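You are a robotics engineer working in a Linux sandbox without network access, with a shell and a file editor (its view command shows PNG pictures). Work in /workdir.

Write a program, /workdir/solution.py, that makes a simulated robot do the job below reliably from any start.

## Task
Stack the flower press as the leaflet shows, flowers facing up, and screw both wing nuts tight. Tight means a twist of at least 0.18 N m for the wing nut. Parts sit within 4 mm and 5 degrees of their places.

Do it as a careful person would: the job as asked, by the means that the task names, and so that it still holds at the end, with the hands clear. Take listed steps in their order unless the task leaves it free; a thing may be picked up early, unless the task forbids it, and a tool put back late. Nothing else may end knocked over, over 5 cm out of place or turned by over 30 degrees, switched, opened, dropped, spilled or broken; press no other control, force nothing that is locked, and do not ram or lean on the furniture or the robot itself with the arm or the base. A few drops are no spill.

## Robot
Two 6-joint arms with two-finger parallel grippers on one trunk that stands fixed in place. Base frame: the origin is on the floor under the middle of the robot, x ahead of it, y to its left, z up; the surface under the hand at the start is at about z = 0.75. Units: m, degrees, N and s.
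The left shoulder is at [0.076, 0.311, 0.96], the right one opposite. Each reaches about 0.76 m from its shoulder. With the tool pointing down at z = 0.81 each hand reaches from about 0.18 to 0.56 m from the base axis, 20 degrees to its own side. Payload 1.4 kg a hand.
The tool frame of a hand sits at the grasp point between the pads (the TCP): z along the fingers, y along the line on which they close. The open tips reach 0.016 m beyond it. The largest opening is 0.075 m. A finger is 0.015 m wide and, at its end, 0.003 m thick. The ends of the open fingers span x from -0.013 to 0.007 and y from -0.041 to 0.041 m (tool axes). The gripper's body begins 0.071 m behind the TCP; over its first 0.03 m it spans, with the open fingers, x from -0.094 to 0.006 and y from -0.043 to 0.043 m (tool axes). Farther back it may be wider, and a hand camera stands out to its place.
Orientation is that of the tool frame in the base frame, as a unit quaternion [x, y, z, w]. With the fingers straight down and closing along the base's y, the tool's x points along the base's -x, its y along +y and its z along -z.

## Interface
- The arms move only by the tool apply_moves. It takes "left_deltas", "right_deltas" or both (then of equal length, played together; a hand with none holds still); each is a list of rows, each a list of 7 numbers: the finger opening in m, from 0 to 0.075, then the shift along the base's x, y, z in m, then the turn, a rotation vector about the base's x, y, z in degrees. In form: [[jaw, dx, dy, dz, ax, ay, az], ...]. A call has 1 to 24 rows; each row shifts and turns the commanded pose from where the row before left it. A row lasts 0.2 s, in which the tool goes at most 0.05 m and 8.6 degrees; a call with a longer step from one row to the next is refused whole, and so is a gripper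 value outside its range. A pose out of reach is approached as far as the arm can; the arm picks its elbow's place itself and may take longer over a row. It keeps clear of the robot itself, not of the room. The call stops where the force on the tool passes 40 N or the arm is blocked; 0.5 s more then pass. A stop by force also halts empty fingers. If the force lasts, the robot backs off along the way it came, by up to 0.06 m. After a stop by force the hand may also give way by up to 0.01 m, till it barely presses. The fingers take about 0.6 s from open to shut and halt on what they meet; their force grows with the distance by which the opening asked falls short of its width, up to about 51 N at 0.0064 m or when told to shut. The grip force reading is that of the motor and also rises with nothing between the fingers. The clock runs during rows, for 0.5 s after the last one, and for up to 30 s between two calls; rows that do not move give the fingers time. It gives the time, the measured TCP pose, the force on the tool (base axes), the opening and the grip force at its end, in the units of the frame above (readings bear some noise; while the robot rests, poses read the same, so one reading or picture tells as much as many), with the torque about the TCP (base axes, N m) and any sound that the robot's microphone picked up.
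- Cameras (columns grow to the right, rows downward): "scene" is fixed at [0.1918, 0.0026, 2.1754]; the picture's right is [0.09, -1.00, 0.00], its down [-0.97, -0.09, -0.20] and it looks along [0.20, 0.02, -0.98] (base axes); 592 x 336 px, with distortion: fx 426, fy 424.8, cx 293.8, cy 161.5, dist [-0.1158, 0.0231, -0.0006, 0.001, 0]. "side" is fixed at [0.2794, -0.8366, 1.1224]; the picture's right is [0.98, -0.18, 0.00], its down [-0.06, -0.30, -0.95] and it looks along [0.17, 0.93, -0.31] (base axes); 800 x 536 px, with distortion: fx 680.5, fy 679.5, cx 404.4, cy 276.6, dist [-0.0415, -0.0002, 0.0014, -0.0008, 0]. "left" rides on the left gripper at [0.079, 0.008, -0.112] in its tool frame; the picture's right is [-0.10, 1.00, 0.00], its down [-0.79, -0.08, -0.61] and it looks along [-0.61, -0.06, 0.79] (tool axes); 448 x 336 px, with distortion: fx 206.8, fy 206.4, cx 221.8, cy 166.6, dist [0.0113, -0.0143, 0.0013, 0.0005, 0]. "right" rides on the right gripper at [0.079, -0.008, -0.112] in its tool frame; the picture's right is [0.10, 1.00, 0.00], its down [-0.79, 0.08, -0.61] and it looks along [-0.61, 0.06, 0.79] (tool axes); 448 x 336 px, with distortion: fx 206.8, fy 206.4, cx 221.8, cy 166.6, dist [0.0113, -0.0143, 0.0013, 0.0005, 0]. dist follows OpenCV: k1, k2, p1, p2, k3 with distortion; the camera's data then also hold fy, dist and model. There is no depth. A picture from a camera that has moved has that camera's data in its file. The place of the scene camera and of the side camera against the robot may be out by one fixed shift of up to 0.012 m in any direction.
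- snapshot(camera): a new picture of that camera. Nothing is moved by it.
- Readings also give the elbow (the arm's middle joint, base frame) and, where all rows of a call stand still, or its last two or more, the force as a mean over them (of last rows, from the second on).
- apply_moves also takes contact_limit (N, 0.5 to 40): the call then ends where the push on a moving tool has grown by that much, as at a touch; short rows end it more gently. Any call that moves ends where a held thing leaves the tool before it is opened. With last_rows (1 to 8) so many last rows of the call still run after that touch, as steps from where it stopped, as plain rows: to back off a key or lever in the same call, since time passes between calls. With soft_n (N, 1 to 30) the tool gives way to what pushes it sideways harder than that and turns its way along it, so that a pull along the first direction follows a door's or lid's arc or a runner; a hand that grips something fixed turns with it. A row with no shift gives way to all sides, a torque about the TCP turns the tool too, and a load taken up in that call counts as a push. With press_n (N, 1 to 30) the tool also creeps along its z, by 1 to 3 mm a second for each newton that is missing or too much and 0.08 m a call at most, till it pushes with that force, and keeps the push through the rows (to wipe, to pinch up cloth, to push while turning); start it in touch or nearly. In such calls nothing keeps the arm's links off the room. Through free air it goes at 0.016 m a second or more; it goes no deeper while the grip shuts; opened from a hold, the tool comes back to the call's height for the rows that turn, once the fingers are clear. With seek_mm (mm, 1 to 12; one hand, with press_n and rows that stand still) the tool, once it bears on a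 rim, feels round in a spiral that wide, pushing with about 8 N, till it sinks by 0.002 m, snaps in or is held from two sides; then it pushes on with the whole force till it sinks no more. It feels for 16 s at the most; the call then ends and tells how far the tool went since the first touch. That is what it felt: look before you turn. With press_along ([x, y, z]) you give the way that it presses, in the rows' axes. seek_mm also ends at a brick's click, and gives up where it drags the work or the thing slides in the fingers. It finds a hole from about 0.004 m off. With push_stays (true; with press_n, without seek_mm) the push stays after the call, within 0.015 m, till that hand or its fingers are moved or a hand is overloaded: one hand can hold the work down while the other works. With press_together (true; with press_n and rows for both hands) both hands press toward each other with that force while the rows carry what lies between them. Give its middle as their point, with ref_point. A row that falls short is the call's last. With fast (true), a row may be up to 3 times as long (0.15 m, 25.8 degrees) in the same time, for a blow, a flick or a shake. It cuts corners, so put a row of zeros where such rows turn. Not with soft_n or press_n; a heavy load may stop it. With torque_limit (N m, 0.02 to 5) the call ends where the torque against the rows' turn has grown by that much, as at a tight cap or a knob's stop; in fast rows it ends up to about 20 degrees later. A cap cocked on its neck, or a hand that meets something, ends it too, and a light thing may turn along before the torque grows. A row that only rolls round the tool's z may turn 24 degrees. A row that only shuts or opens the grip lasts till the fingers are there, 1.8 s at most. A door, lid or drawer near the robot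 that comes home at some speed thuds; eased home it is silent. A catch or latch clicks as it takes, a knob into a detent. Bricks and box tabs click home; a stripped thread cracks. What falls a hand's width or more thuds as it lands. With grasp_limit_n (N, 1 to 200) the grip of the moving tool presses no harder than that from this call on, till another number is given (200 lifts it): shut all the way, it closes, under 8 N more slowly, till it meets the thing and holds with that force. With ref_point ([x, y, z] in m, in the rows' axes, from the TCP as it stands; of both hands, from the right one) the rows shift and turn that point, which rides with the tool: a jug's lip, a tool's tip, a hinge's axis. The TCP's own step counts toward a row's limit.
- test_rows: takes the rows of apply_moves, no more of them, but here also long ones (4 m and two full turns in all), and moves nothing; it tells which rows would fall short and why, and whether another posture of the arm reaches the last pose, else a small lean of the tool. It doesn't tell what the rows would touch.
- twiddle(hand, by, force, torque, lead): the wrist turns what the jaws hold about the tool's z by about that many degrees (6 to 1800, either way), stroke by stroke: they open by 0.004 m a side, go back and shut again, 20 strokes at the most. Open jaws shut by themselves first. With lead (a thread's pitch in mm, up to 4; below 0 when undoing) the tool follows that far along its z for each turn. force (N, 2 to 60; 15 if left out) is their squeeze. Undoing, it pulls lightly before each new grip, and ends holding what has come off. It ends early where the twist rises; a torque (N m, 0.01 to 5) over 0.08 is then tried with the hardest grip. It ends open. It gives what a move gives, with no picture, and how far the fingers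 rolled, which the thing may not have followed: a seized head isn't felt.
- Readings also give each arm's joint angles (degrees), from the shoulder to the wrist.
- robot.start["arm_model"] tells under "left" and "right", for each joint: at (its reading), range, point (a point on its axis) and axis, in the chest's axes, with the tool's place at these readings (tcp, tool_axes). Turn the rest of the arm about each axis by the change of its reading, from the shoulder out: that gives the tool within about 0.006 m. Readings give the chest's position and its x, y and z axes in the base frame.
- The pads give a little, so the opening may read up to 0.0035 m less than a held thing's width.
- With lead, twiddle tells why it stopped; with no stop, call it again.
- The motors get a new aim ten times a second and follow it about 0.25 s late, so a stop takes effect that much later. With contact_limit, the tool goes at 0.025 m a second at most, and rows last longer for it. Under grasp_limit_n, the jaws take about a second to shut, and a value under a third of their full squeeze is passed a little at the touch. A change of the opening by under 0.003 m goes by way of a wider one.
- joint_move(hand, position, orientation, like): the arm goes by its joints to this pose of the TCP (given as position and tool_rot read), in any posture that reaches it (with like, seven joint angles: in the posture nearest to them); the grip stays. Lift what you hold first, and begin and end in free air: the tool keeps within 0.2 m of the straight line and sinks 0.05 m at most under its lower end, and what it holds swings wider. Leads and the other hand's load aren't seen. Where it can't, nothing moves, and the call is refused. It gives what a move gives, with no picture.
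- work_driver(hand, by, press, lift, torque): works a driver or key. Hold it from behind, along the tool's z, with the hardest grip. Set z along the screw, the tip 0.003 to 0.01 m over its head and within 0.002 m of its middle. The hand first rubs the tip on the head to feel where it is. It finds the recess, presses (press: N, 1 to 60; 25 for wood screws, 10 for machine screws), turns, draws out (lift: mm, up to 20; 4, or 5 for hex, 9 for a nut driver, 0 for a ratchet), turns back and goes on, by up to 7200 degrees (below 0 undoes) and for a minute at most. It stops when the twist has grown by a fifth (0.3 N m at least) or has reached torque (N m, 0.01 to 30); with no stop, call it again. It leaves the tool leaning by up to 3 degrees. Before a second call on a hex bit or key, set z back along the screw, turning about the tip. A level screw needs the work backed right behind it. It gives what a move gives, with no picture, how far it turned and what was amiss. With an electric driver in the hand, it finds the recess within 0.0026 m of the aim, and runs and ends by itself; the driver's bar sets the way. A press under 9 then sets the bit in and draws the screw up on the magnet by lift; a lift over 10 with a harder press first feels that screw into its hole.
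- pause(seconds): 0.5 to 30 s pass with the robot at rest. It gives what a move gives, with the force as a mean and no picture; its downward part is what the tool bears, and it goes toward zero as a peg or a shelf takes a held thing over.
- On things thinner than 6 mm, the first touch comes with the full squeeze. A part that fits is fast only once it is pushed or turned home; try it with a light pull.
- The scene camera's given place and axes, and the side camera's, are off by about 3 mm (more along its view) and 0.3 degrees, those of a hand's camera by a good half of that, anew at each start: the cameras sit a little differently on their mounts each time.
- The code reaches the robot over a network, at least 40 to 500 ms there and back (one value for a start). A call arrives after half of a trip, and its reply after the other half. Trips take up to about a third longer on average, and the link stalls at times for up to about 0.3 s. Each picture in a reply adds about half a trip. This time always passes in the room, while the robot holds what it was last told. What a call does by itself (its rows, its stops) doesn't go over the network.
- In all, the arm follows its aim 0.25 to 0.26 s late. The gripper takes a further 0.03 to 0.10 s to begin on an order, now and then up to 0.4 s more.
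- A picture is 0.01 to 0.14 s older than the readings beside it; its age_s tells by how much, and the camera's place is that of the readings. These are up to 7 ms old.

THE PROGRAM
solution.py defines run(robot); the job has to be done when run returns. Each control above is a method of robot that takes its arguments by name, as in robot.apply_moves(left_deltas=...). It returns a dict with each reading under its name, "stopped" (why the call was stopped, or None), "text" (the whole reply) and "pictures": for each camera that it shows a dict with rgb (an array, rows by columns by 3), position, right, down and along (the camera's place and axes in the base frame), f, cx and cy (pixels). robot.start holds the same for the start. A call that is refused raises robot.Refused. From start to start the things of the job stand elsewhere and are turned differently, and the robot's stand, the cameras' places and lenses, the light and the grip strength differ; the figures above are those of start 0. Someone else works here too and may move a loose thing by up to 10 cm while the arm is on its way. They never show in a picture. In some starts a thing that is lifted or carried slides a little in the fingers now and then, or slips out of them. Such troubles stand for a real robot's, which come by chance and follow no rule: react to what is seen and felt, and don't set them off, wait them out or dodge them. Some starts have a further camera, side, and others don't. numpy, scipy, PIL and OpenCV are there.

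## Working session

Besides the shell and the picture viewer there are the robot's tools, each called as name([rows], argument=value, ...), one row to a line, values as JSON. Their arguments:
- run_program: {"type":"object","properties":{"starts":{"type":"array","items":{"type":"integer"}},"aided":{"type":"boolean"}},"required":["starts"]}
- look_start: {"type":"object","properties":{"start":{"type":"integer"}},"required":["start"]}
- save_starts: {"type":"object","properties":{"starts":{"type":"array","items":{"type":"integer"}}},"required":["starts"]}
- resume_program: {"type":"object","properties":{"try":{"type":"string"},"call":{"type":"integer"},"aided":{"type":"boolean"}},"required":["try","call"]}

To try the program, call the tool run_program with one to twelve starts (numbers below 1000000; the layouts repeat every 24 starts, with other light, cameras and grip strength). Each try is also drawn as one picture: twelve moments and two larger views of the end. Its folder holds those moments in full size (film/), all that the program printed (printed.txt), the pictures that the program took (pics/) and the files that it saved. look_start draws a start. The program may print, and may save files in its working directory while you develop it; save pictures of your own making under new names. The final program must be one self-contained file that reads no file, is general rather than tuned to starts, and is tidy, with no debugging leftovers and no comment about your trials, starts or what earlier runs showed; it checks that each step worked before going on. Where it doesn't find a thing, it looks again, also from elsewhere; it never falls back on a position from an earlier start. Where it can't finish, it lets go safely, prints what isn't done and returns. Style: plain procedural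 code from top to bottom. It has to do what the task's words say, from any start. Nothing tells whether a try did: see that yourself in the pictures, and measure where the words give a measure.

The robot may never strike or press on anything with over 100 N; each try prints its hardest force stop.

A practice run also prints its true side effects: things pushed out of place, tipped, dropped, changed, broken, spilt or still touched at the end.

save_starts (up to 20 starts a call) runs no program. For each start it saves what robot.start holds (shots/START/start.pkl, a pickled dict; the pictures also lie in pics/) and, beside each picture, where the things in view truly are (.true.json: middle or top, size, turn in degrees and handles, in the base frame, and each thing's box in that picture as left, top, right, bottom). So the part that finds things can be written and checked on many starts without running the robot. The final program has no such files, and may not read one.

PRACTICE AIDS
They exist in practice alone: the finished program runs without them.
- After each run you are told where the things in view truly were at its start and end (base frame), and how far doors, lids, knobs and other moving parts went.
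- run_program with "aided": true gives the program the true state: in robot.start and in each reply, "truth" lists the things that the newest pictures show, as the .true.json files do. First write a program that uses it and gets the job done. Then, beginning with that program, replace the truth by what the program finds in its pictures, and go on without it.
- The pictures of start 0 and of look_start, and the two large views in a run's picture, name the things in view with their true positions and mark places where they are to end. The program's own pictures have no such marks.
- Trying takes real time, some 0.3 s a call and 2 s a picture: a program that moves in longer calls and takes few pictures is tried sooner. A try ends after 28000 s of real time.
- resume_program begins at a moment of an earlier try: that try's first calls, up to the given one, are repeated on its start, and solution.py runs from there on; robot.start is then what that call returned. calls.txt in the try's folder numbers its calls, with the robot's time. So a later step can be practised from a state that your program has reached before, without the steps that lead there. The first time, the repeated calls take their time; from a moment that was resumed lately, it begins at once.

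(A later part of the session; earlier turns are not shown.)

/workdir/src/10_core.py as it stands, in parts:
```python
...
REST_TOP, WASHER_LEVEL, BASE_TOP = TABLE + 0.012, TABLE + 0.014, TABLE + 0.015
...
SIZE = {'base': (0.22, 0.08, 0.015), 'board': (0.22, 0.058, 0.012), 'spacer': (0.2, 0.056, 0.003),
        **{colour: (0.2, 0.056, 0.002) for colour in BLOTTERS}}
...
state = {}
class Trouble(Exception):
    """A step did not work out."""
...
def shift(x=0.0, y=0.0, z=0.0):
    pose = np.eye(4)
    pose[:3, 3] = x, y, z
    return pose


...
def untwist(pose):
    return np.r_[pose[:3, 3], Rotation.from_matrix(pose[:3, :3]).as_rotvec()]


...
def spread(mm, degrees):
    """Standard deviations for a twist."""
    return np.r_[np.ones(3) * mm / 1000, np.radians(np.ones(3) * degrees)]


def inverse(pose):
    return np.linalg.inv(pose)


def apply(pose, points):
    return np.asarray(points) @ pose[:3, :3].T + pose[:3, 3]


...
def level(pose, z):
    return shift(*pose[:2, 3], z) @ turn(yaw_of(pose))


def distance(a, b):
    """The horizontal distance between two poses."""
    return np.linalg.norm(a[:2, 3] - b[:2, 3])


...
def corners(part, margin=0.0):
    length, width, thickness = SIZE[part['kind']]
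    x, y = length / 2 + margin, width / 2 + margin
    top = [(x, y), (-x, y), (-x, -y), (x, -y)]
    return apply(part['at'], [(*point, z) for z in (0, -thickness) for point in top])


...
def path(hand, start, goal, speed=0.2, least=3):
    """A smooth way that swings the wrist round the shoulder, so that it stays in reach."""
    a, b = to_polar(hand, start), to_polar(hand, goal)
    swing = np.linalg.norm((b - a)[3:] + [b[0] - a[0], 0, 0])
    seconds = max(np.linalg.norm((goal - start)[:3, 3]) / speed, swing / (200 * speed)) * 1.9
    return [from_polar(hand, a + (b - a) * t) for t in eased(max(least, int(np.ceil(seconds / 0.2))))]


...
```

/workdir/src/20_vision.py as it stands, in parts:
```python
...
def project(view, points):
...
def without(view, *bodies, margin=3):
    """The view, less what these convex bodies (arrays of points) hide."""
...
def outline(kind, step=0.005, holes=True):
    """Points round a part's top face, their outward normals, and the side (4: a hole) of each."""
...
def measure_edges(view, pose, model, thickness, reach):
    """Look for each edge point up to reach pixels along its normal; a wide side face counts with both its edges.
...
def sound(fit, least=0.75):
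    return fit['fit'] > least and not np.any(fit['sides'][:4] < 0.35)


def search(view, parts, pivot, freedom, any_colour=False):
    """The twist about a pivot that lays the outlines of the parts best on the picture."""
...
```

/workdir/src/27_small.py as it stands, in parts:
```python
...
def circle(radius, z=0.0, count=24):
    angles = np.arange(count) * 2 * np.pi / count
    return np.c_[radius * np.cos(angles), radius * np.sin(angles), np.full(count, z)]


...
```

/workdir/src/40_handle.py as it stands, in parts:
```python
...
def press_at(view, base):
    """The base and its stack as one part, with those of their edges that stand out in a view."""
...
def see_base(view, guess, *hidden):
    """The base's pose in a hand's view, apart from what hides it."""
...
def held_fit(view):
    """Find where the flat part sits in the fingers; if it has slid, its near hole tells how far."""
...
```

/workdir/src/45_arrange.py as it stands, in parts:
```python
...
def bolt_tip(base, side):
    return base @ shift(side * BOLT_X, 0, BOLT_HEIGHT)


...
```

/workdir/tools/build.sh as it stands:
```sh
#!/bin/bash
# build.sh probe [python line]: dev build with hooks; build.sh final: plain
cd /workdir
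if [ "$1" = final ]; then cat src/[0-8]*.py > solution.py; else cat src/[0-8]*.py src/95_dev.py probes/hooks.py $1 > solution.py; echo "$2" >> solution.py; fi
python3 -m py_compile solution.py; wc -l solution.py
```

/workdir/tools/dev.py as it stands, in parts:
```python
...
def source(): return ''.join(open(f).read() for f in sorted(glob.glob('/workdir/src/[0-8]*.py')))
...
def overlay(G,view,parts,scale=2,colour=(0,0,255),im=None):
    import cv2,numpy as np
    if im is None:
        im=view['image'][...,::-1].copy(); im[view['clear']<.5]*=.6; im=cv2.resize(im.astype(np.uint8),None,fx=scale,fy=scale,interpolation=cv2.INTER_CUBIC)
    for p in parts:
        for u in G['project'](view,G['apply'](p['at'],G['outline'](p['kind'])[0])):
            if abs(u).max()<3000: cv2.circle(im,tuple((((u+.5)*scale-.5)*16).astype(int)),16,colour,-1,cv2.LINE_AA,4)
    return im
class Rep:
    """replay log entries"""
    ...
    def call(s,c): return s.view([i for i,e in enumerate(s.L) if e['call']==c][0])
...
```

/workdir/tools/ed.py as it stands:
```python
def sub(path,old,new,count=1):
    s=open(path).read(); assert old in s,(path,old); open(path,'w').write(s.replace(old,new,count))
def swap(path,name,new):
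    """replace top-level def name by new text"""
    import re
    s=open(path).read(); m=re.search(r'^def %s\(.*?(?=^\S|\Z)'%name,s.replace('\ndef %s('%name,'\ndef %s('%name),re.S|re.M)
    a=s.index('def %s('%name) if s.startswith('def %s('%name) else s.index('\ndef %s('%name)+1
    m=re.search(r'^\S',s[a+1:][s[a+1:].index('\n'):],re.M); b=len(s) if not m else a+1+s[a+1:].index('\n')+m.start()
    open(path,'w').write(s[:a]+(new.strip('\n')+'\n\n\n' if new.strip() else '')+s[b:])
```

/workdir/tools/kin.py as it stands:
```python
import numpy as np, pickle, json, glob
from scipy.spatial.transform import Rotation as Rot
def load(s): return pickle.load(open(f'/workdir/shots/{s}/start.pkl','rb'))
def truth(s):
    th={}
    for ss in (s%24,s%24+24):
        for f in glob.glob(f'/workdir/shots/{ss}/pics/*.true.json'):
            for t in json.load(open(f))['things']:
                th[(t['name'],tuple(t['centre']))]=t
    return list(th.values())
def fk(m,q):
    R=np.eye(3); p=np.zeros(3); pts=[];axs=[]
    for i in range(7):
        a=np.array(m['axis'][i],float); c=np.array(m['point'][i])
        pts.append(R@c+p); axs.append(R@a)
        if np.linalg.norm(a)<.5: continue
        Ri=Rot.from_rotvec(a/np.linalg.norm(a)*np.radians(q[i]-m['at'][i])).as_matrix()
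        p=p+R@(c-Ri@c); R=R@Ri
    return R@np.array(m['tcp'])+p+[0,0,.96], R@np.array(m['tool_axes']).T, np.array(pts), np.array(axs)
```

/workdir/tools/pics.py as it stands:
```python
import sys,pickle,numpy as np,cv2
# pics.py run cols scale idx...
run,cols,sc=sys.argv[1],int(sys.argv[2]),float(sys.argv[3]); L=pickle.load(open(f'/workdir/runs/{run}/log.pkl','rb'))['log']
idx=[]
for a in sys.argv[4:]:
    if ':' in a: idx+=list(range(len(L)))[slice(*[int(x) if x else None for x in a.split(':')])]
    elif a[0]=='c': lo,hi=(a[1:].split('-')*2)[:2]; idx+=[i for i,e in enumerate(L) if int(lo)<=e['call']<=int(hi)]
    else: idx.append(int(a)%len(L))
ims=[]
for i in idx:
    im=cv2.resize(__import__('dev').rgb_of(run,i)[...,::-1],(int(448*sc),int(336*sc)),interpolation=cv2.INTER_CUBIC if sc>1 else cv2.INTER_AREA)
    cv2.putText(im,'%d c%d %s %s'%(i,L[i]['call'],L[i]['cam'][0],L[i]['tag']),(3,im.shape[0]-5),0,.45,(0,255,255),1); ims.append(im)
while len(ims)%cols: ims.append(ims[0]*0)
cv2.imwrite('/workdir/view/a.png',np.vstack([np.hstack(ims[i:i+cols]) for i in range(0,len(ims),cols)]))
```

```bash
cd /workdir && cat > tools/sb0.py <<'E'
# see_base replay: sb0.py scale run:call ...
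import sys; sys.path.insert(0,'/workdir/tools')
from dev import *
exec(source())
ims=[]; _r=refine; FS=[]
def refine(*a,**k):
    f=_r(*a,**k); FS.append(f); return f
SC=float(sys.argv[1])
for a in sys.argv[2:]:
    run,c=a.split(':'); R=Rep(globals(),run); v=R.call(int(c)); tag=R.e['tag']; r='ok'
    h=[corners(held_fit(v),.001)] if tag=='held_over_base' else []; FS.clear(); b=None
    try: b=see_base(v,level(state['base'],BASE_TOP),*h)
    except Trouble as t: r='FAIL'
    print(a,tag,r,[(round(float(f['fit']),2),f['sides'][:4].round(1).tolist(),(untwist(inverse(state['base'])@f['at'])[:3]*1e3).round(1).tolist()) for f in FS])
    v=without(v,*h,margin=2); im=overlay(globals(),v,[],SC); f=next((f for f in FS if f['at'] is b),FS[0])
    o=f.get('outline') or outline('base'); m,_,vis=measure_edges(v,f['at'],o,.015,2)
    for u,mi,vi in zip(project(v,apply(f['at'],o[0])),m,vis):
        if vi: cv2.circle(im,tuple((((u+.5)*SC-.5)*16).astype(int)),24,(0,255,0) if abs(mi)<1 else (0,0,255),-1,cv2.LINE_AA,4)
    t=min((bolt_tip(f['at'],s)[:3,3] for s in(1,-1)),key=lambda p:np.linalg.norm(p-v['at'][:3,3])); c=project(v,t)
    cv2.circle(im,tuple((((c+.5)*SC-.5)*16).astype(int)),32,(255,0,0),-1,cv2.LINE_AA,4)
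    ims.append(cv2.getRectSubPix(im,(500,420),(float(c[0]*SC),float(c[1]*SC-20))))
while len(ims)%3: ims.append(ims[0]*0)
cv2.imwrite('view/a.png',np.vstack([np.hstack(ims[i:i+3]) for i in range(0,len(ims),3)]))
E
python3 tools/sb0.py 2.5 025_start2:562 025_start4:413 025_start4:731 025_start4:772 025_start3:566 025_start3:589 | cut -c1-250
```

```text
025_start2:562 gap_now ok [(0.95, [0.9, 1.0, 1.0, 1.0], [-4.0, -1.5, -3.7]), (0.99, [1.0, 1.0, 1.0, 1.0], [2.4, -1.6, -2.3]), (0.98, [1.0, 1.0, 1.0, 1.0], [-9.7, -1.5, -5.0])]
025_start4:413 held_over_base ok [(0.47, [nan, 1.0, 0.1, 1.0], [3.4, 4.5, -4.3]), (0.45, [nan, 1.0, 0.1, 1.0], [3.8, 4.6, -4.8]), (0.23, [nan, 0.0, 0.1, 0.9], [-5.0, 3.6, -4.3]), (0.96, [nan, 1.0, 0.9, 1.0], [-3.6, 2.9, 7.1]), (0.96, [nan, 1.0, 0.9, 
025_start4:731 gap_now ok [(0.97, [0.9, 1.0, 1.0, 1.0], [-1.2, -0.9, -8.8]), (1.0, [1.0, 1.0, 1.0, 1.0], [4.9, -0.7, -6.5]), (0.97, [0.9, 1.0, 1.0, 1.0], [-1.2, -0.9, -8.9])]
025_start4:772 gap_now ok [(0.91, [nan, 0.9, 0.8, 1.0], [4.9, -0.9, -7.8]), (0.93, [nan, 0.9, 0.8, 1.0], [5.0, -1.0, -8.1]), (0.94, [nan, 1.0, 0.8, 1.0], [-4.1, -0.9, -8.2])]
025_start3:566 put_on_washer ok [(0.96, [1.0, nan, 0.9, 1.0], [-3.0, 1.5, -4.1]), (0.94, [1.0, nan, 0.9, 1.0], [-2.9, 1.5, -3.9]), (0.96, [1.0, nan, 0.9, 1.0], [-3.1, 1.5, -3.8])]
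025_start3:589 gap_now ok [(0.98, [nan, 1.0, 1.0, 0.8], [-0.8, -0.8, -3.7]), (0.92, [nan, 0.9, 1.0, 0.9], [8.8, -0.7, -3.8]), (0.99, [nan, 1.0, 1.0, 0.9], [-0.9, -0.8, -3.5])]
```

View /workdir/view/a.png

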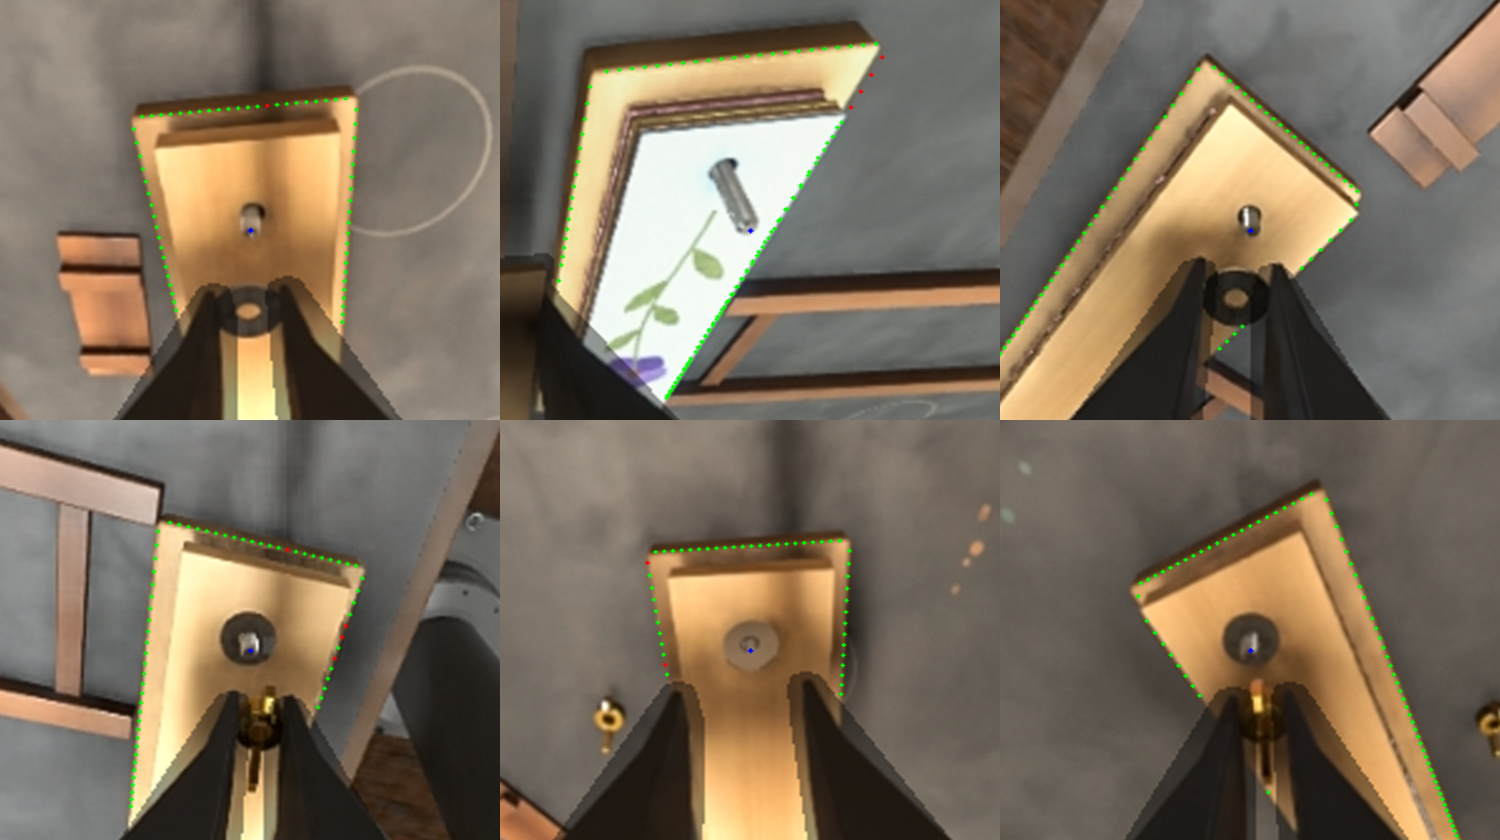

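```bash
cd /workdir && cat > /tmp/e1.py <<'E'
import sys; sys.path.insert(0,'/workdir/tools')
from ed import *
swap('src/40_handle.py','see_base','''
def end_support(view, base):
    """How many of the parallel edges at the press's ends show where a pose of the base puts them."""
    layers = [('base', base), ('base', base @ shift(z=-SIZE['base'][2]))]
    layers += [(kind, base @ state['top']) for kind in state['stack'][-1:]]
    support = 0
    for kind, pose in layers:
        points, normals, sides = outline(kind, holes=False)
        misses, _, visible = measure_edges(view, pose, (points[sides < 2], normals[sides < 2], sides[sides < 2]), 0, 2)
        support += (np.abs(misses) < 1.3).sum() / max(visible.sum(), 10)
    return support


def see_base(view, guess, *hidden):
    """The base's pose in a hand's view, apart from what hides it."""
    view = without(view, *hidden, margin=2)
    for widen in (0, 1, 2):
        if widen:
            guess = search(view, [press_at(view, guess)], guess,
                           spread([6 * widen, 6 * widen, 2], [0.3, 0.3, 3 * widen])) @ guess
        fits = [refine(view, press_at(view, guess @ shift(x)), spread([4, 4, 2.5], [0.5, 0.5, 1.5]))
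                for x in (0, 0.005, -0.005)]
        fit = max(fits, key=lambda fit: 2 * fit['fit'] + end_support(view, fit['at']) - 30 * distance(fit['at'], guess))
        if sound(fit, 0.75 - 0.07 * widen):
            return fit['at']
    raise Trouble('the base is not where it was seen')
''')
E
python3 /tmp/e1.py; cat > /tmp/t2.py <<'E'
import sys; sys.path.insert(0,'/workdir/tools')
from dev import *
exec(source())
_r=refine; FS=[]
def refine(*a,**k):
    f=_r(*a,**k); FS.append(f); return f
for run in sys.argv[1:]:
    R=Rep(globals(),run); out=[]; M=[]
    for i,e in enumerate(R.L):
        if e['tag'] in('held_over_base','gap_now','check_top','put_on_washer') and e['extra']['base'] is not None:
            v=R.view(i); g=level(state['base'],BASE_TOP); h=[]
            if e['tag']=='held_over_base': h=[corners(held_fit(v),.001)]
            try:
                b=see_base(v,g,*h); w=without(v,*h,margin=2); S=[(2*f['fit']+end_support(w,f['at']),distance(f['at'],b)) for f in FS[-3:]]
                a=max(s for s,d in S if d<.0025); o=[s for s,d in S if d>=.0025]
                if o: M.append((round(float(a-max(o)),2),e['call']))
            except Trouble: out.append((e['call'],'FAIL'))
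    print(run,out,len(M),sorted(M)[:5])
E
(python3 /tmp/t2.py 025_start1 025_start2 & python3 /tmp/t2.py 025_start3 025_start4; wait); tools/build.sh probes/full.py
```

```text
025_start1 [] 66 [(-0.03, 236), (0.31, 596), (0.32, 560), (0.34, 542), (0.38, 578)]
025_start2 [] 68 [(0.05, 244), (0.06, 346), (0.16, 562), (0.18, 442), (0.23, 329)]
025_start3 [] 55 [(0.01, 236), (0.2, 429), (0.25, 224), (0.28, 219), (0.29, 222)]
025_start4 [] 70 [(0.12, 453), (0.31, 458), (0.32, 277), (0.35, 460), (0.35, 472)]
1987 solution.py
```

run_program(starts=[1,2,4], aided=true)

```text
start 1: the program ran to its end; ended at 1791 s after 882 calls; force stops 0; side effects: none; picture: runs/026_start1/film.png
truly, at the start (base frame, m): press base middle [0.554, 0.125, 0.778], turned -83.0 degrees; corrugated spacer middle [0.424, 0.374, 0.763], turned -79.0 degrees; pink flower blotter middle [0.447, -0.159, 0.763], turned -80.0 degrees; corrugated spacer middle [0.509, 0.39, 0.763], turned -79.0 degrees; yellow flower blotter middle [0.618, -0.127, 0.763], turned -80.0 degrees; corrugated spacer middle [0.595, 0.407, 0.763], turned -79.0 degrees; blue flower blotter middle [0.361, -0.175, 0.763], turned -80.0 degrees; corrugated spacer middle [0.68, 0.423, 0.763], turned -79.0 degrees; press board middle [0.351, -0.128, 0.77], turned 94.0 degrees; washer middle [0.456, 0.124, 0.764], turned -89.0 degrees; washer middle [0.456, 0.072, 0.764], turned -89.0 degrees; wing nut middle [0.336, 0.244, 0.758], turned -109.0 degrees; wing nut middle [0.641, 0.119, 0.758], turned 41.0 degrees; washer rest middle [0.456, 0.098, 0.756], turned -89.0 degrees; drying rest middle [0.49, -0.151, 0.756], turned -80.0 degrees; drying rest middle [0.552, 0.399, 0.756], turned -79.0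 degrees
truly, at the end (base frame, m): press base middle [0.374, 0.089, 0.778], turned -92.0 degrees; corrugated spacer middle [0.375, 0.089, 0.766], turned 87.0 degrees; pink flower blotter middle [0.375, 0.09, 0.769], turned -93.0 degrees; corrugated spacer middle [0.375, 0.089, 0.771], turned 87.0 degrees; yellow flower blotter middle [0.375, 0.09, 0.774], turned -93.0 degrees; corrugated spacer middle [0.374, 0.089, 0.776], turned 87.0 degrees; blue flower blotter middle [0.375, 0.09, 0.778], turned -93.0 degrees; corrugated spacer middle [0.373, 0.089, 0.781], turned 88.0 degrees; press board middle [0.373, 0.091, 0.788], turned 88.0 degrees; washer middle [0.37, 0.005, 0.795], turned -45.0 degrees; washer middle [0.378, 0.174, 0.795], turned 176.0 degrees; wing nut middle [0.336, 0.245, 0.758], turned -110.0 degrees; wing nut middle [0.494, 0.189, 0.758], turned 169.0 degrees; washer rest middle [0.456, 0.098, 0.756], turned -89.0 degrees; drying rest middle [0.552, 0.398, 0.756], turned -79.0 degrees; drying rest middle [0.489, -0.151, 0.756], turned -80.0 degrees
While putting on a wing nut: the base is not where it was seen
While putting on a wing nut: the base is not where it was seen
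While putting on a wing nut: the nut is not where it was seen
While putting on a wing nut: the base is not where it was seen
While putting on a wing nut: the base is not where it was seen
While putting on a wing nut: the base is not where it was seen
While putting on a wing nut: the base is not where it was seen
Not done: putting on a wing nut, screwing down a wing nut, putting on a wing nut, screwing down a wing nut, tightening the first wing nut again

start 2: the program ran to its end; ended at 1955 s after 842 calls; force stops 0; side effects: none; picture: runs/026_start2/film.png
truly, at the start (base frame, m): press base middle [0.54, 0.025, 0.778], turned -106.0 degrees; corrugated spacer middle [0.404, 0.355, 0.763], turned -110.0 degrees; pink flower blotter middle [0.504, -0.271, 0.763], turned -87.0 degrees; corrugated spacer middle [0.486, 0.325, 0.763], turned -110.0 degrees; yellow flower blotter middle [0.678, -0.263, 0.763], turned -87.0 degrees; corrugated spacer middle [0.567, 0.295, 0.763], turned -110.0 degrees; blue flower blotter middle [0.417, -0.275, 0.763], turned -87.0 degrees; corrugated spacer middle [0.649, 0.265, 0.763], turned -110.0 degrees; press board middle [0.541, -0.233, 0.77], turned -133.0 degrees; washer middle [0.399, 0.064, 0.764], turned -104.0 degrees; washer middle [0.386, 0.014, 0.764], turned -104.0 degrees; wing nut middle [0.361, -0.105, 0.758], turned -82.0 degrees; wing nut middle [0.647, 0.122, 0.758], turned -128.0 degrees; washer rest middle [0.393, 0.039, 0.756], turned -104.0 degrees; drying rest middle [0.526, 0.31, 0.756], turned -110.0 degrees; drying rest middle [0.548, -0.269, 0.756], turned -87.0 degrees
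truly, at the end (base frame, m): press base middle [0.51, -0.119, 0.778], turned 147.0 degrees; corrugated spacer middle [0.509, -0.118, 0.766], turned -34.0 degrees; pink flower blotter middle [0.508, -0.119, 0.769], turned 147.0 degrees; corrugated spacer middle [0.509, -0.118, 0.771], turned -33.0 degrees; yellow flower blotter middle [0.511, -0.119, 0.774], turned 147.0 degrees; corrugated spacer middle [0.51, -0.118, 0.776], turned -34.0 degrees; blue flower blotter middle [0.509, -0.12, 0.779], turned 147.0 degrees; corrugated spacer middle [0.51, -0.118, 0.781], turned -33.0 degrees; press board middle [0.51, -0.118, 0.789], turned 147.0 degrees; washer middle [0.581, -0.165, 0.796], turned 57.0 degrees; washer middle [0.439, -0.072, 0.795], turned -128.0 degrees; wing nut middle [0.439, -0.072, 0.805], turned 138.0 degrees; wing nut middle [0.647, 0.122, 0.758], turned -128.0 degrees; washer rest middle [0.393, 0.039, 0.756], turned -104.0 degrees; drying rest middle [0.547, -0.271, 0.756], turned -88.0 degrees; flower press leaflet middle [0.851, -0.042, 0.883], turned -86.0 degrees
While screwing down a wing nut: the base is not where it was seen
While screwing down a wing nut: the base is not where it was seen
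While screwing down a wing nut: the base is not where it was seen
While screwing down a wing nut: the base is not where it was seen
While screwing down a wing nut: the base is not where it was seen
While screwing down a wing nut: the base is not where it was seen
While screwing down a wing nut: the base is not where it was seen
Not done: screwing down a wing nut, putting on a wing nut, screwing down a wing nut, tightening the first wing nut again

start 4: the program ran to its end; ended at 1693 s after 786 calls; force stops 0; side effects: none; picture: runs/026_start4/film.png
truly, at the start (base frame, m): press base middle [0.57, 0.068, 0.778], turned 3.0 degrees; corrugated spacer middle [0.357, 0.232, 0.763], turned -87.0 degrees; pink flower blotter middle [0.532, -0.252, 0.763], turned -92.0 degrees; corrugated spacer middle [0.443, 0.237, 0.763], turned -87.0 degrees; yellow flower blotter middle [0.706, -0.259, 0.763], turned -92.0 degrees; corrugated spacer middle [0.53, 0.242, 0.763], turned -87.0 degrees; blue flower blotter middle [0.445, -0.248, 0.763], turned -93.0 degrees; corrugated spacer middle [0.617, 0.247, 0.763], turned -87.0 degrees; press board middle [0.512, -0.25, 0.77], turned -119.0 degrees; washer middle [0.423, 0.014, 0.764], turned -92.0 degrees; washer middle [0.42, -0.038, 0.764], turned -92.0 degrees; wing nut middle [0.597, -0.048, 0.758], turned 134.0 degrees; wing nut middle [0.348, 0.024, 0.758], turned 117.0 degrees; washer rest middle [0.422, -0.012, 0.756], turned -92.0 degrees; drying rest middle [0.487, 0.24, 0.756], turned -87.0 degrees; drying rest middle [0.576, -0.253, 0.756], turned -92.0 degrees
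truly, at the end (base frame, m): press base middle [0.369, -0.181, 0.778], turned -89.0 degrees; corrugated spacer middle [0.37, -0.182, 0.766], turned -89.0 degrees; pink flower blotter middle [0.369, -0.181, 0.769], turned -90.0 degrees; corrugated spacer middle [0.369, -0.182, 0.771], turned -90.0 degrees; yellow flower blotter middle [0.37, -0.182, 0.774], turned -89.0 degrees; corrugated spacer middle [0.369, -0.181, 0.776], turned -89.0 degrees; blue flower blotter middle [0.37, -0.18, 0.778], turned -89.0 degrees; corrugated spacer middle [0.369, -0.183, 0.781], turned -90.0 degrees; press board middle [0.368, -0.182, 0.788], turned -89.0 degrees; washer middle [0.371, -0.267, 0.795], turned -2.0 degrees; washer middle [0.369, -0.096, 0.795], turned -147.0 degrees; wing nut middle [0.597, -0.048, 0.758], turned 134.0 degrees; wing nut middle [0.348, 0.024, 0.758], turned 117.0 degrees; drying rest middle [0.575, -0.254, 0.756], turned -92.0 degrees; drying rest middle [0.487, 0.24, 0.756], turned -87.0 degrees
While stacking the board: the fingers missed the plate
While putting on a washer: the left arm was stopped: stopped in row 23 (left hand): the arm was blocked; the commanded pose is now the measured one
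While putting on a washer: the base is not where it was seen
While putting on a washer: no loose washer is to be seen
While putting on a washer: no loose washer is to be seen
While putting on a washer: no loose washer is to be seen
While putting on a washer: no loose washer is to be seen
While putting on a washer: no loose washer is to be seen
While putting on a washer: no loose washer is to be seen
Not done: putting on a washer, putting on a wing nut, screwing down a wing nut, putting on a wing nut, screwing down a wing nut, tightening the first wing nut again
```

```bash
cd /workdir && grep -A200 "checkpoint 13" runs/026_start2/say.txt | cut -c1-230 | head -90
```

```text
[568 1322s] checkpoint 13
[573 1338s] small right nut ('0.93', [361.5, -104.0, 758.0], 96, [0.5, 1.0, -8.5, -2.0])
[573 1338s] pick right [57.  0.  0.]
[575 1344s] small right nut ('0.92', [361.0, -103.5, 758.0], 102, [0.0, 1.5, -8.5, 4.0])
[580 1354s] touch right excess 1.1 lag [-0.5, 2.5, 7.9]
[582 1357s] small right nut ('0.92', [360.5, -103.5, 758.0], 96, [-0.5, 1.5, -8.5, -2.0])
[589 1370s] width 0.0126
[591 1374s]  ring-tip [-2.1, 0.9, 40.5] fit 0.87 held [1.6, 1.5, 8.5] lag [-1.5, 2.4, 2.6]
[597 1386s] touch right excess -1.2 lag [-0.6, 2.1, 7.0]
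[599 1388s]  ring-tip [-1.2, 0.1, 22.5] fit 0.89 held [1.8, 1.5, 8.5] lag [-2.1, 0.2, -5.1]
[601 1392s]  ring-tip [0.3, 4.0, 22.6] fit 0.90 held [1.6, 1.5, 8.5] lag [-0.8, 2.6, 3.2]
[603 1397s]  ring-tip [0.9, 2.3, 7.5] fit 0.84 held [1.3, 1.0, 8.5] lag [0.1, 4.3, 13.7]
[605 1402s]  ring-tip [-2.1, -0.8, 7.4] fit 0.85 held [1.6, 1.8, 8.5] lag [-2.0, 3.3, 13.9]
[607 1407s]  ring-tip [1.1, -2.0, 4.8] fit 0.83 held [3.6, 1.5, 8.5] lag [-0.5, 3.3, 11.3]
[609 1417s] stroke False z [818.0, 816.8, 809.6] yaw -89 M [-0.19, 0.08, 0.08] F [-1.6, -3.5, 6.3] w 0.0126 [([0.462, 0.016, 0.778], -96.0, 0), ([0.454, -0.069, 0.811], -58.0, 0)]
[614 1428s]  nut on bolt 0.79 [2.0, -1.0] 6
[620 1447s] stroke False z [821.4, 820.4, 809.1] yaw -90 M [-0.05, 0.08, 0.12] F [-1.4, -3.0, 5.3] w 0.0128 [([0.463, 0.016, 0.778], -96.0, 0), ([0.454, -0.069, 0.81], 122.0, 0)]
[625 1459s]  nut on bolt 0.78 [2.0, -2.8] 0
[632 1478s] stroke False z [819.6, 819.1, 808.6] yaw -90 M [-0.44, 0.38, 0.0] F [6.9, 1.3, 6.3] w 0.0128 [([0.463, 0.016, 0.778], -96.0, 0), ([0.454, -0.069, 0.81], -59.0, 0)]
[637 1490s]  nut on bolt 0.80 [1.7, -0.5] 6
[643 1508s] stroke False z [820.2, 819.3, 808.1] yaw -90 M [-0.12, 0.05, 0.1] F [5.9, 0.9, 4.9] w 0.0127 [([0.463, 0.016, 0.778], -96.0, 0), ([0.453, -0.069, 0.809], 121.0, 0)]
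[648 1519s]  nut on bolt 0.79 [1.5, 0.0] 6
[657 1541s] stroke False z [818.7, 817.9, 807.6] yaw -90 M [-0.3, 0.19, 0.09] F [3.6, 0.2, 6.7] w 0.0125 [([0.462, 0.016, 0.778], -97.0, 0), ([0.453, -0.069, 0.809], -60.0, 0)]
[662 1553s]  nut on bolt 0.81 [1.7, -0.3] 6
[670 1574s] stroke False z [817.6, 816.9, 807.1] yaw -90 M [-0.33, 0.28, 0.05] F [4.4, 1.2, 6.7] w 0.0125 [([0.462, 0.015, 0.778], -97.0, 0), ([0.452, -0.069, 0.808], 119.0, 0)]
[675 1585s]  nut on bolt 0.80 [1.5, 0.0] 6
[682 1604s] stroke False z [818.9, 817.9, 806.6] yaw -90 M [-0.18, 0.01, 0.07] F [2.2, -1.1, 8.5] w 0.0128 [([0.461, 0.015, 0.778], -97.0, 0), ([0.451, -0.069, 0.808], -62.0, 0)]
[687 1616s]  nut on bolt 0.80 [1.7, 0.0] 6
[694 1635s] stroke False z [817.3, 816.6, 806.1] yaw -90 M [-0.25, 0.31, 0.1] F [4.7, 0.9, 4.8] w 0.0127 [([0.461, 0.015, 0.778], -97.0, 0), ([0.451, -0.07, 0.807], 118.0, 0)]
[699 1647s]  nut on bolt 0.78 [2.0, -0.5] 0
[706 1666s] stroke False z [817.9, 816.3, 805.6] yaw -90 M [-0.05, 0.04, 0.13] F [2.1, -0.4, 9.6] w 0.0128 [([0.461, 0.014, 0.778], -98.0, 0), ([0.45, -0.07, 0.807], -64.0, 0)]
[711 1677s]  nut on bolt 0.73 [0.3, -1.3] -12
[718 1697s] stroke False z [814.9, 814.1, 805.2] yaw -90 M [-0.43, 0.33, 0.05] F [4.8, 1.1, 6.6] w 0.0127 [([0.461, 0.014, 0.778], -98.0, 0), ([0.449, -0.07, 0.806], 115.0, 0)]
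[723 1708s]  nut on bolt 0.75 [-0.2, -1.3] 0
[731 1730s] stroke False z [816.8, 815.5, 805.0] yaw -89 M [-0.06, -0.04, 0.03] F [0.9, -0.4, 5.0] w 0.0122 [([0.46, 0.014, 0.778], -98.0, 0), ([0.447, -0.07, 0.806], -50.0, 0)]
[736 1741s]  nut on bolt 0.73 [0.0, -1.5] 6
[743 1762s] stroke False z [814.5, 813.9, 805.0] yaw -90 M [-0.49, 0.32, 0.09] F [7.0, 2.4, 5.2] w 0.0123 [([0.459, 0.013, 0.778], -99.0, 0), ([0.446, -0.071, 0.805], 133.0, 0)]
[748 1773s]  nut on bolt 0.73 [-0.5, -2.3] 6
[755 1784s] STOP stopped in row 4 (right hand): the torque grew by the amount asked; the commanded pose is now the measured one
[755 1787s] stroke True z [816.2, 817.1, 805.0] yaw 65 M [0.06, -0.04, -0.02] F [2.3, 1.3, 1.3] w 0.0121 [([0.459, 0.013, 0.778], -99.0, 0), ([0.445, -0.071, 0.805], -42.0, 0)]
[756 1788s] checkpoint n-1_755
[759 1792s] tight 62.0 lag 1.33 M [-0.12, 0.27, 0.13] F [-1.7, -0.8, 6.8] [([0.459, 0.013, 0.778], -99.0, 0), ([0.446, -0.071, 0.805], -69.0, 0)]
[760 1795s] tight 58.4 lag 1.69 M [-0.08, 0.33, 0.14] F [-2.1, -0.5, 6.4] 
[761 1797s] tight 54.5 lag 1.8 M [-0.06, 0.26, 0.16] F [-2.0, -0.2, 5.8] 
[763 1799s] tight 50.2 lag 1.51 M [-0.08, 0.15, 0.11] F [-2.6, -1.3, 5.9] [([0.459, 0.013, 0.778], -99.0, 0), ([0.446, -0.071, 0.805], -80.0, 0)]
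[764 1801s] tight 47.0 lag 2.34 M [-0.16, 0.23, 0.15] F [-0.1, 0.6, 6.3] 
[765 1803s] tight 42.6 lag 1.93 M [-0.09, 0.19, 0.19] F [-2.3, -0.5, 6.6] 
[767 1805s] tight 38.9 lag 2.24 M [0.02, 0.27, 0.23] F [-0.8, -1.2, 6.7] [([0.467, 0.008, 0.778], -104.0, 0), ([0.447, -0.075, 0.805], -90.0, 0)]
[768 1807s] tight 34.5 lag 1.8 M [0.1, -0.01, 0.25] F [-2.8, -3.0, 6.6] 
[769 1809s] tight 30.6 lag 1.98 M [-0.17, 0.33, 0.15] F [3.1, 0.6, 7.0] 
[771 1811s] tight 26.9 lag 2.22 M [-0.19, 0.23, 0.21] F [0.3, -1.2, 6.6] [([0.477, 0.002, 0.778], -110.0, 0), ([0.447, -0.078, 0.805], -102.0, 0)]
[772 1813s] tight 22.5 lag 1.81 M [0.0, -0.04, 0.21] F [-1.3, -2.8, 4.7] 
[773 1815s] tight 19.0 lag 2.32 M [-0.06, 0.29, 0.19] F [2.6, 1.4, 6.6] 
[775 1817s] tight 15.0 lag 2.31 M [0.06, -0.11, 0.24] F [-2.2, -3.7, 7.2] [([0.487, -0.006, 0.778], -118.0, 0), ([0.447, -0.08, 0.805], -114.0, 0)]
[776 1819s] tight 11.1 lag 2.41 M [-0.03, 0.02, 0.24] F [-1.1, -3.1, 6.3] 
[777 1821s] tight 7.0 lag 2.28 M [-0.08, 0.0, 0.28] F [-1.0, -1.9, 6.9] 
[779 1823s] tight 3.4 lag 2.76 M [-0.07, 0.19, 0.23] F [3.0, -0.4, 8.1] [([0.495, -0.012, 0.778], -125.0, 0), ([0.446, -0.081, 0.805], -125.0, 0)]
[780 1825s] tight -1.0 lag 2.33 M [-0.11, 0.21, 0.25] F [1.9, 0.8, 7.9] 
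[781 1827s] tight -5.2 lag 2.14 M [-0.03, -0.15, 0.22] F [-1.9, -2.3, 6.6] 
[783 1829s] tight -9.2 lag 2.16 M [-0.17, 0.1, 0.22] F [1.9, 0.3, 7.5] [([0.505, -0.023, 0.778], -136.0, 0), ([0.444, -0.082, 0.805], -137.0, 0)]
[784 1832s] tight -13.0 lag 2.28 M [-0.16, 0.06, 0.26] F [3.0, -0.4, 7.8] 
[785 1834s] tight -16.9 lag 2.46 M [-0.38, 0.4, 0.28] F [8.5, 2.6, 7.4] 
[787 1835s] tight -20.8 lag 2.53 M [-0.15, 0.03, 0.27] F [1.7, 0.0, 7.1] [([0.514, -0.035, 0.778], -146.0, 0), ([0.443, -0.082, 0.805], -149.0, 0)]
[788 1838s] tight -24.9 lag 2.38 M [-0.27, 0.09, 0.27] F [2.4, 0.6, 7.8] 
[789 1840s] tight -29.5 lag 1.78 M [-0.23, 0.16, 0.22] F [2.3, 0.4, 7.0] 
[791 1841s] tight -33.0 lag 2.34 M [-0.17, 0.03, 0.25] F [0.7, -0.5, 7.0] [([0.519, -0.05, 0.778], -157.0, 0), ([0.441, -0.082, 0.805], -162.0, 0)]
[792 1844s] tight -37.0 lag 2.32 M [-0.24, 0.05, 0.23] F [2.1, -0.6, 8.6] 
[793 1846s] tight -40.9 lag 2.42 M [-0.13, -0.05, 0.25] F [1.4, -0.4, 7.4] 
[795 1848s] tight -45.0 lag 2.37 M [-0.26, -0.06, 0.26] F [2.9, -0.3, 8.7] [([0.522, -0.062, 0.778], -168.0, 0), ([0.439, -0.08, 0.805], -174.0, 0)]
[796 1850s] tight -48.9 lag 2.44 M [-0.25, 0.07, 0.21] F [1.8, -0.6, 7.7] 
[797 1852s] tight -53.1 lag 2.25 M [-0.2, 0.02, 0.26] F [0.5, -0.1, 7.1] 
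[799 1854s] tight -57.3 lag 2.04 M [-0.27, 0.0, 0.2] F [-0.2, -0.9, 7.1] [([0.523, -0.078, 0.778], -180.0, 0), ([0.438, -0.078, 0.805], 174.0, 0)]
[800 1856s] tight -60.8 lag 2.5 M [-0.29, -0.13, 0.26] F [1.1, -1.0, 8.3] 
[801 1858s] tight -65.0 lag 2.35 M [-0.19, 0.06, 0.29] F [-3.1, -3.4, 6.7] 
[803 1860s] tight -69.7 lag 1.68 M [-0.28, 0.25, 0.23] F [2.1, 0.1, 8.7] [([0.523, -0.093, 0.778], 168.0, 0), ([0.439, -0.075, 0.805], 161.0, 0)]
[804 1862s] tight -73.3 lag 2.01 M [-0.27, 0.07, 0.24] F [2.0, -0.1, 9.2] 
[805 1864s] tight -77.5 lag 1.84 M [-0.29, 0.13, 0.25] F [1.7, -0.8, 8.0] 
[807 1866s] tight -81.4 lag 1.94 M [-0.36, 0.2, 0.27] F [0.9, -0.4, 7.5] [([0.517, -0.107, 0.778], 157.0, 0), ([0.439, -0.074, 0.805], 150.0, 0)]
[808 1868s] tight -85.0 lag 2.29 M [-0.27, 0.14, 0.27] F [1.3, -1.5, 8.4] 
[809 1870s] tight -89.2 lag 2.14 M [-0.25, 0.01, 0.27] F [0.9, -1.0, 8.7] 
[811 1872s] tight -93.0 lag 2.34 M [-0.36, 0.08, 0.33] F [0.3, -1.8, 8.9] [([0.51, -0.119, 0.778], 147.0, 0), ([0.439, -0.072, 0.805], 138.0, 0)]
[816 1884s] TROUBLE the base is not where it was seen
[820 1895s] TROUBLE the base is not where it was seen
[824 1906s] TROUBLE the base is not where it was seen
[828 1917s] TROUBLE the base is not where it was seen
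[832 1928s] TROUBLE the base is not where it was seen
[836 1939s] TROUBLE the base is not where it was seen
[840 1950s] TROUBLE the base is not where it was seen
```

```bash
cd /workdir && ls runs/026_start2 && sed -n '757,760p' runs/026_start2/calls.txt | cut -c1-600; grep -B3 TROUBLE runs/026_start1/say.txt | cut -c1-150 | head -16;  grep -B4 -m3 TROUBLE runs/026_start4/say.txt | cut -c1-150
```

```text
calls.txt
ck_01.pkl
ck_02.pkl
ck_03.pkl
ck_04.pkl
ck_05.pkl
ck_06.pkl
ck_07.pkl
ck_08.pkl
ck_09.pkl
ck_10.pkl
ck_11.pkl
ck_12.pkl
ck_13.pkl
ck_n-1_755.pkl
film
film.png
log.pkl
pics
printed.txt
say.txt
solution.py
757 1790.7 s apply_moves
758 1792.5 s apply_moves
759 1793.0 s snapshot
760 1795.0 s apply_moves
[580 1217s] touch left excess 0.2 lag [-0.4, 0.4, 8.8]
[582 1219s] small left nut ('0.90', [332.5, 245.0, 758.0], 66, [-3.5, 1.0, -8.5, -5.0])
[587 1227s] width 0.0128
[589 1232s] TROUBLE the base is not where it was seen
--
[650 1350s]  ring-tip [-1.4, 2.4, 36.0] fit 0.86 held [0.7, 1.0, 8.6] lag [-0.8, 1.5, -1.9]
[656 1361s] touch left excess 0.4 lag [-0.1, -0.2, 9.0]
[658 1362s]  ring-tip [-1.1, 1.0, 20.1] fit 0.89 held [-0.5, 1.0, 8.6] lag [-1.5, 1.0, -7.9]
[660 1367s] TROUBLE the base is not where it was seen
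--
[676 1400s] small left nut ('0.91', [495.5, 200.5, 758.0], 6, [-1.5, 1.5, -8.5, 0.0])
[676 1400s] pick left [17.  0.  0.]
[678 1404s] small left nut None
[678 1404s] TROUBLE the nut is not where it was seen
--
[700 1446s] touch left excess 0.4 lag [0.8, 0.8, 6.2]
[446 919s]    far [[-0.1, -0.1, -25.3], [-0.1, -0.7, -27.2]] [0.78, 0.783]
[447 921s] checkpoint 10
[451 935s] plan right board r 0.425 score 0.0 [22.  0. -0.]
[453 940s] look right board ('1.00', [-1.2, 0.5, -2.7, -0.67, 0.07, 0.29])
[458 948s] TROUBLE the fingers missed the plate
--
[498 1012s]    far [[0.3, -0.1, -22.2], [0.3, -0.4, -21.2]] [0.782, 0.794]
[499 1014s] checkpoint 11
[506 1029s] small left washer ('1.33', [424.5, 17.5, 764.0], -2, [1.5, 3.5, -1.0, -90.0])
[507 1029s] STOP stopped in row 23 (left hand): the arm was blocked; the commanded pose is now the measured one
[507 1035s] TROUBLE the left arm was stopped: stopped in row 23 (left hand): the arm was blocked; the commanded pose is now the measured one
--
[585 1185s] touch right excess -0.6 lag [1.7, 0.7, 11.3]
[587 1187s]  ring-tip [0.0, -1.5, 18.0] fit 1.28 held [-0.2, 0.8, 10.9] lag [0.4, -0.1, -3.6]
[589 1190s]  ring-tip [0.4, 2.8, 14.4] fit 1.26 held [-0.2, 0.8, 10.9] lag [0.8, 2.1, 2.9]
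[591 1194s]  ring-tip [0.6, -0.5, -5.9] fit 0.98 held [-0.2, 0.8, 10.9] lag [1.5, 1.5, 7.8]
[594 1198s] TROUBLE the base is not where it was seen
```

```bash
cd /workdir && grep TROUBLE runs/026_start1/say.txt | cut -c1-20 | tr '\n' ' '; python3 tools/sb0.py 2 026_start1:589 026_start1:660 026_start4:594 | cut -c1-330; cp view/a.png view/b.png; python3 tools/pics.py 026_start4 3 1.11 c453 c506 c510-514; python3 - <<'E'
import cv2,numpy as np
a=cv2.imread('/workdir/view/a.png'); b=cv2.imread('/workdir/view/b.png'); a=cv2.resize(a[:372],(1500,374)); cv2.imwrite('/workdir/view/a.png',np.vstack([b,a]))
E
```

```text
[589 1232s] TROUBLE  [660 1367s] TROUBLE  [678 1404s] TROUBLE  [711 1464s] TROUBLE  [756 1549s] TROUBLE  [798 1630s] TROUBLE  [871 1768s] TROUBLE  026_start1:589 gap_now FAIL [(0.79, [1.0, 1.0, 0.9, 0.1], [-0.5, 1.0, -1.1]), (0.9, [1.0, 0.8, 0.9, 1.0], [6.3, 0.6, -4.9]), (0.8, [1.0, 1.0, 0.9, 0.0], [-0.7, 1.0, -0.5]), (0.79, [1.0, 1.0, 0.9, 0.1], [-0.5, 1.0, -1.1]), (0.9, [1.0, 0.8, 0.9, 1.0], [6.3, 0.6, -4.9]), (0.79, [1.0, 1.0, 0.9, 0.1], [-0.5, 1.0, -1.2]), (0.79, [1.0,
026_start1:660 gap_now FAIL [(0.83, [1.0, 1.0, 0.8, 0.0], [-0.1, -0.4, 0.1]), (0.83, [0.9, 0.8, 0.8, 0.9], [8.0, -0.8, -4.1]), (0.86, [1.0, 1.0, 0.9, 0.0], [-0.2, -0.3, 0.4]), (0.83, [0.9, 1.0, 0.8, 0.0], [0.0, -0.4, -0.2]), (0.84, [0.9, 0.8, 0.8, 1.0], [8.0, -0.9, -4.3]), (0.84, [0.9, 1.0, 0.9, 0.0], [-0.0, -0.4, -0.0]), (0.84,
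026_start4:594 put_on_washer FAIL [(0.95, [1.0, 0.3, 1.0, 1.0], [-1.3, 0.4, -2.2]), (0.95, [1.0, 0.3, 1.0, 1.0], [-1.3, 0.4, -2.1]), (0.96, [0.9, 0.8, 1.0, 1.0], [-7.7, 0.3, -3.3]), (0.96, [1.0, 0.3, 1.0, 1.0], [-1.3, 0.4, -2.2]), (0.96, [1.0, 0.3, 1.0, 1.0], [-1.3, 0.4, -2.1]), (0.96, [0.9, 0.8, 1.0, 1.0], [-7.7, 0.3, -3.3]), (
```

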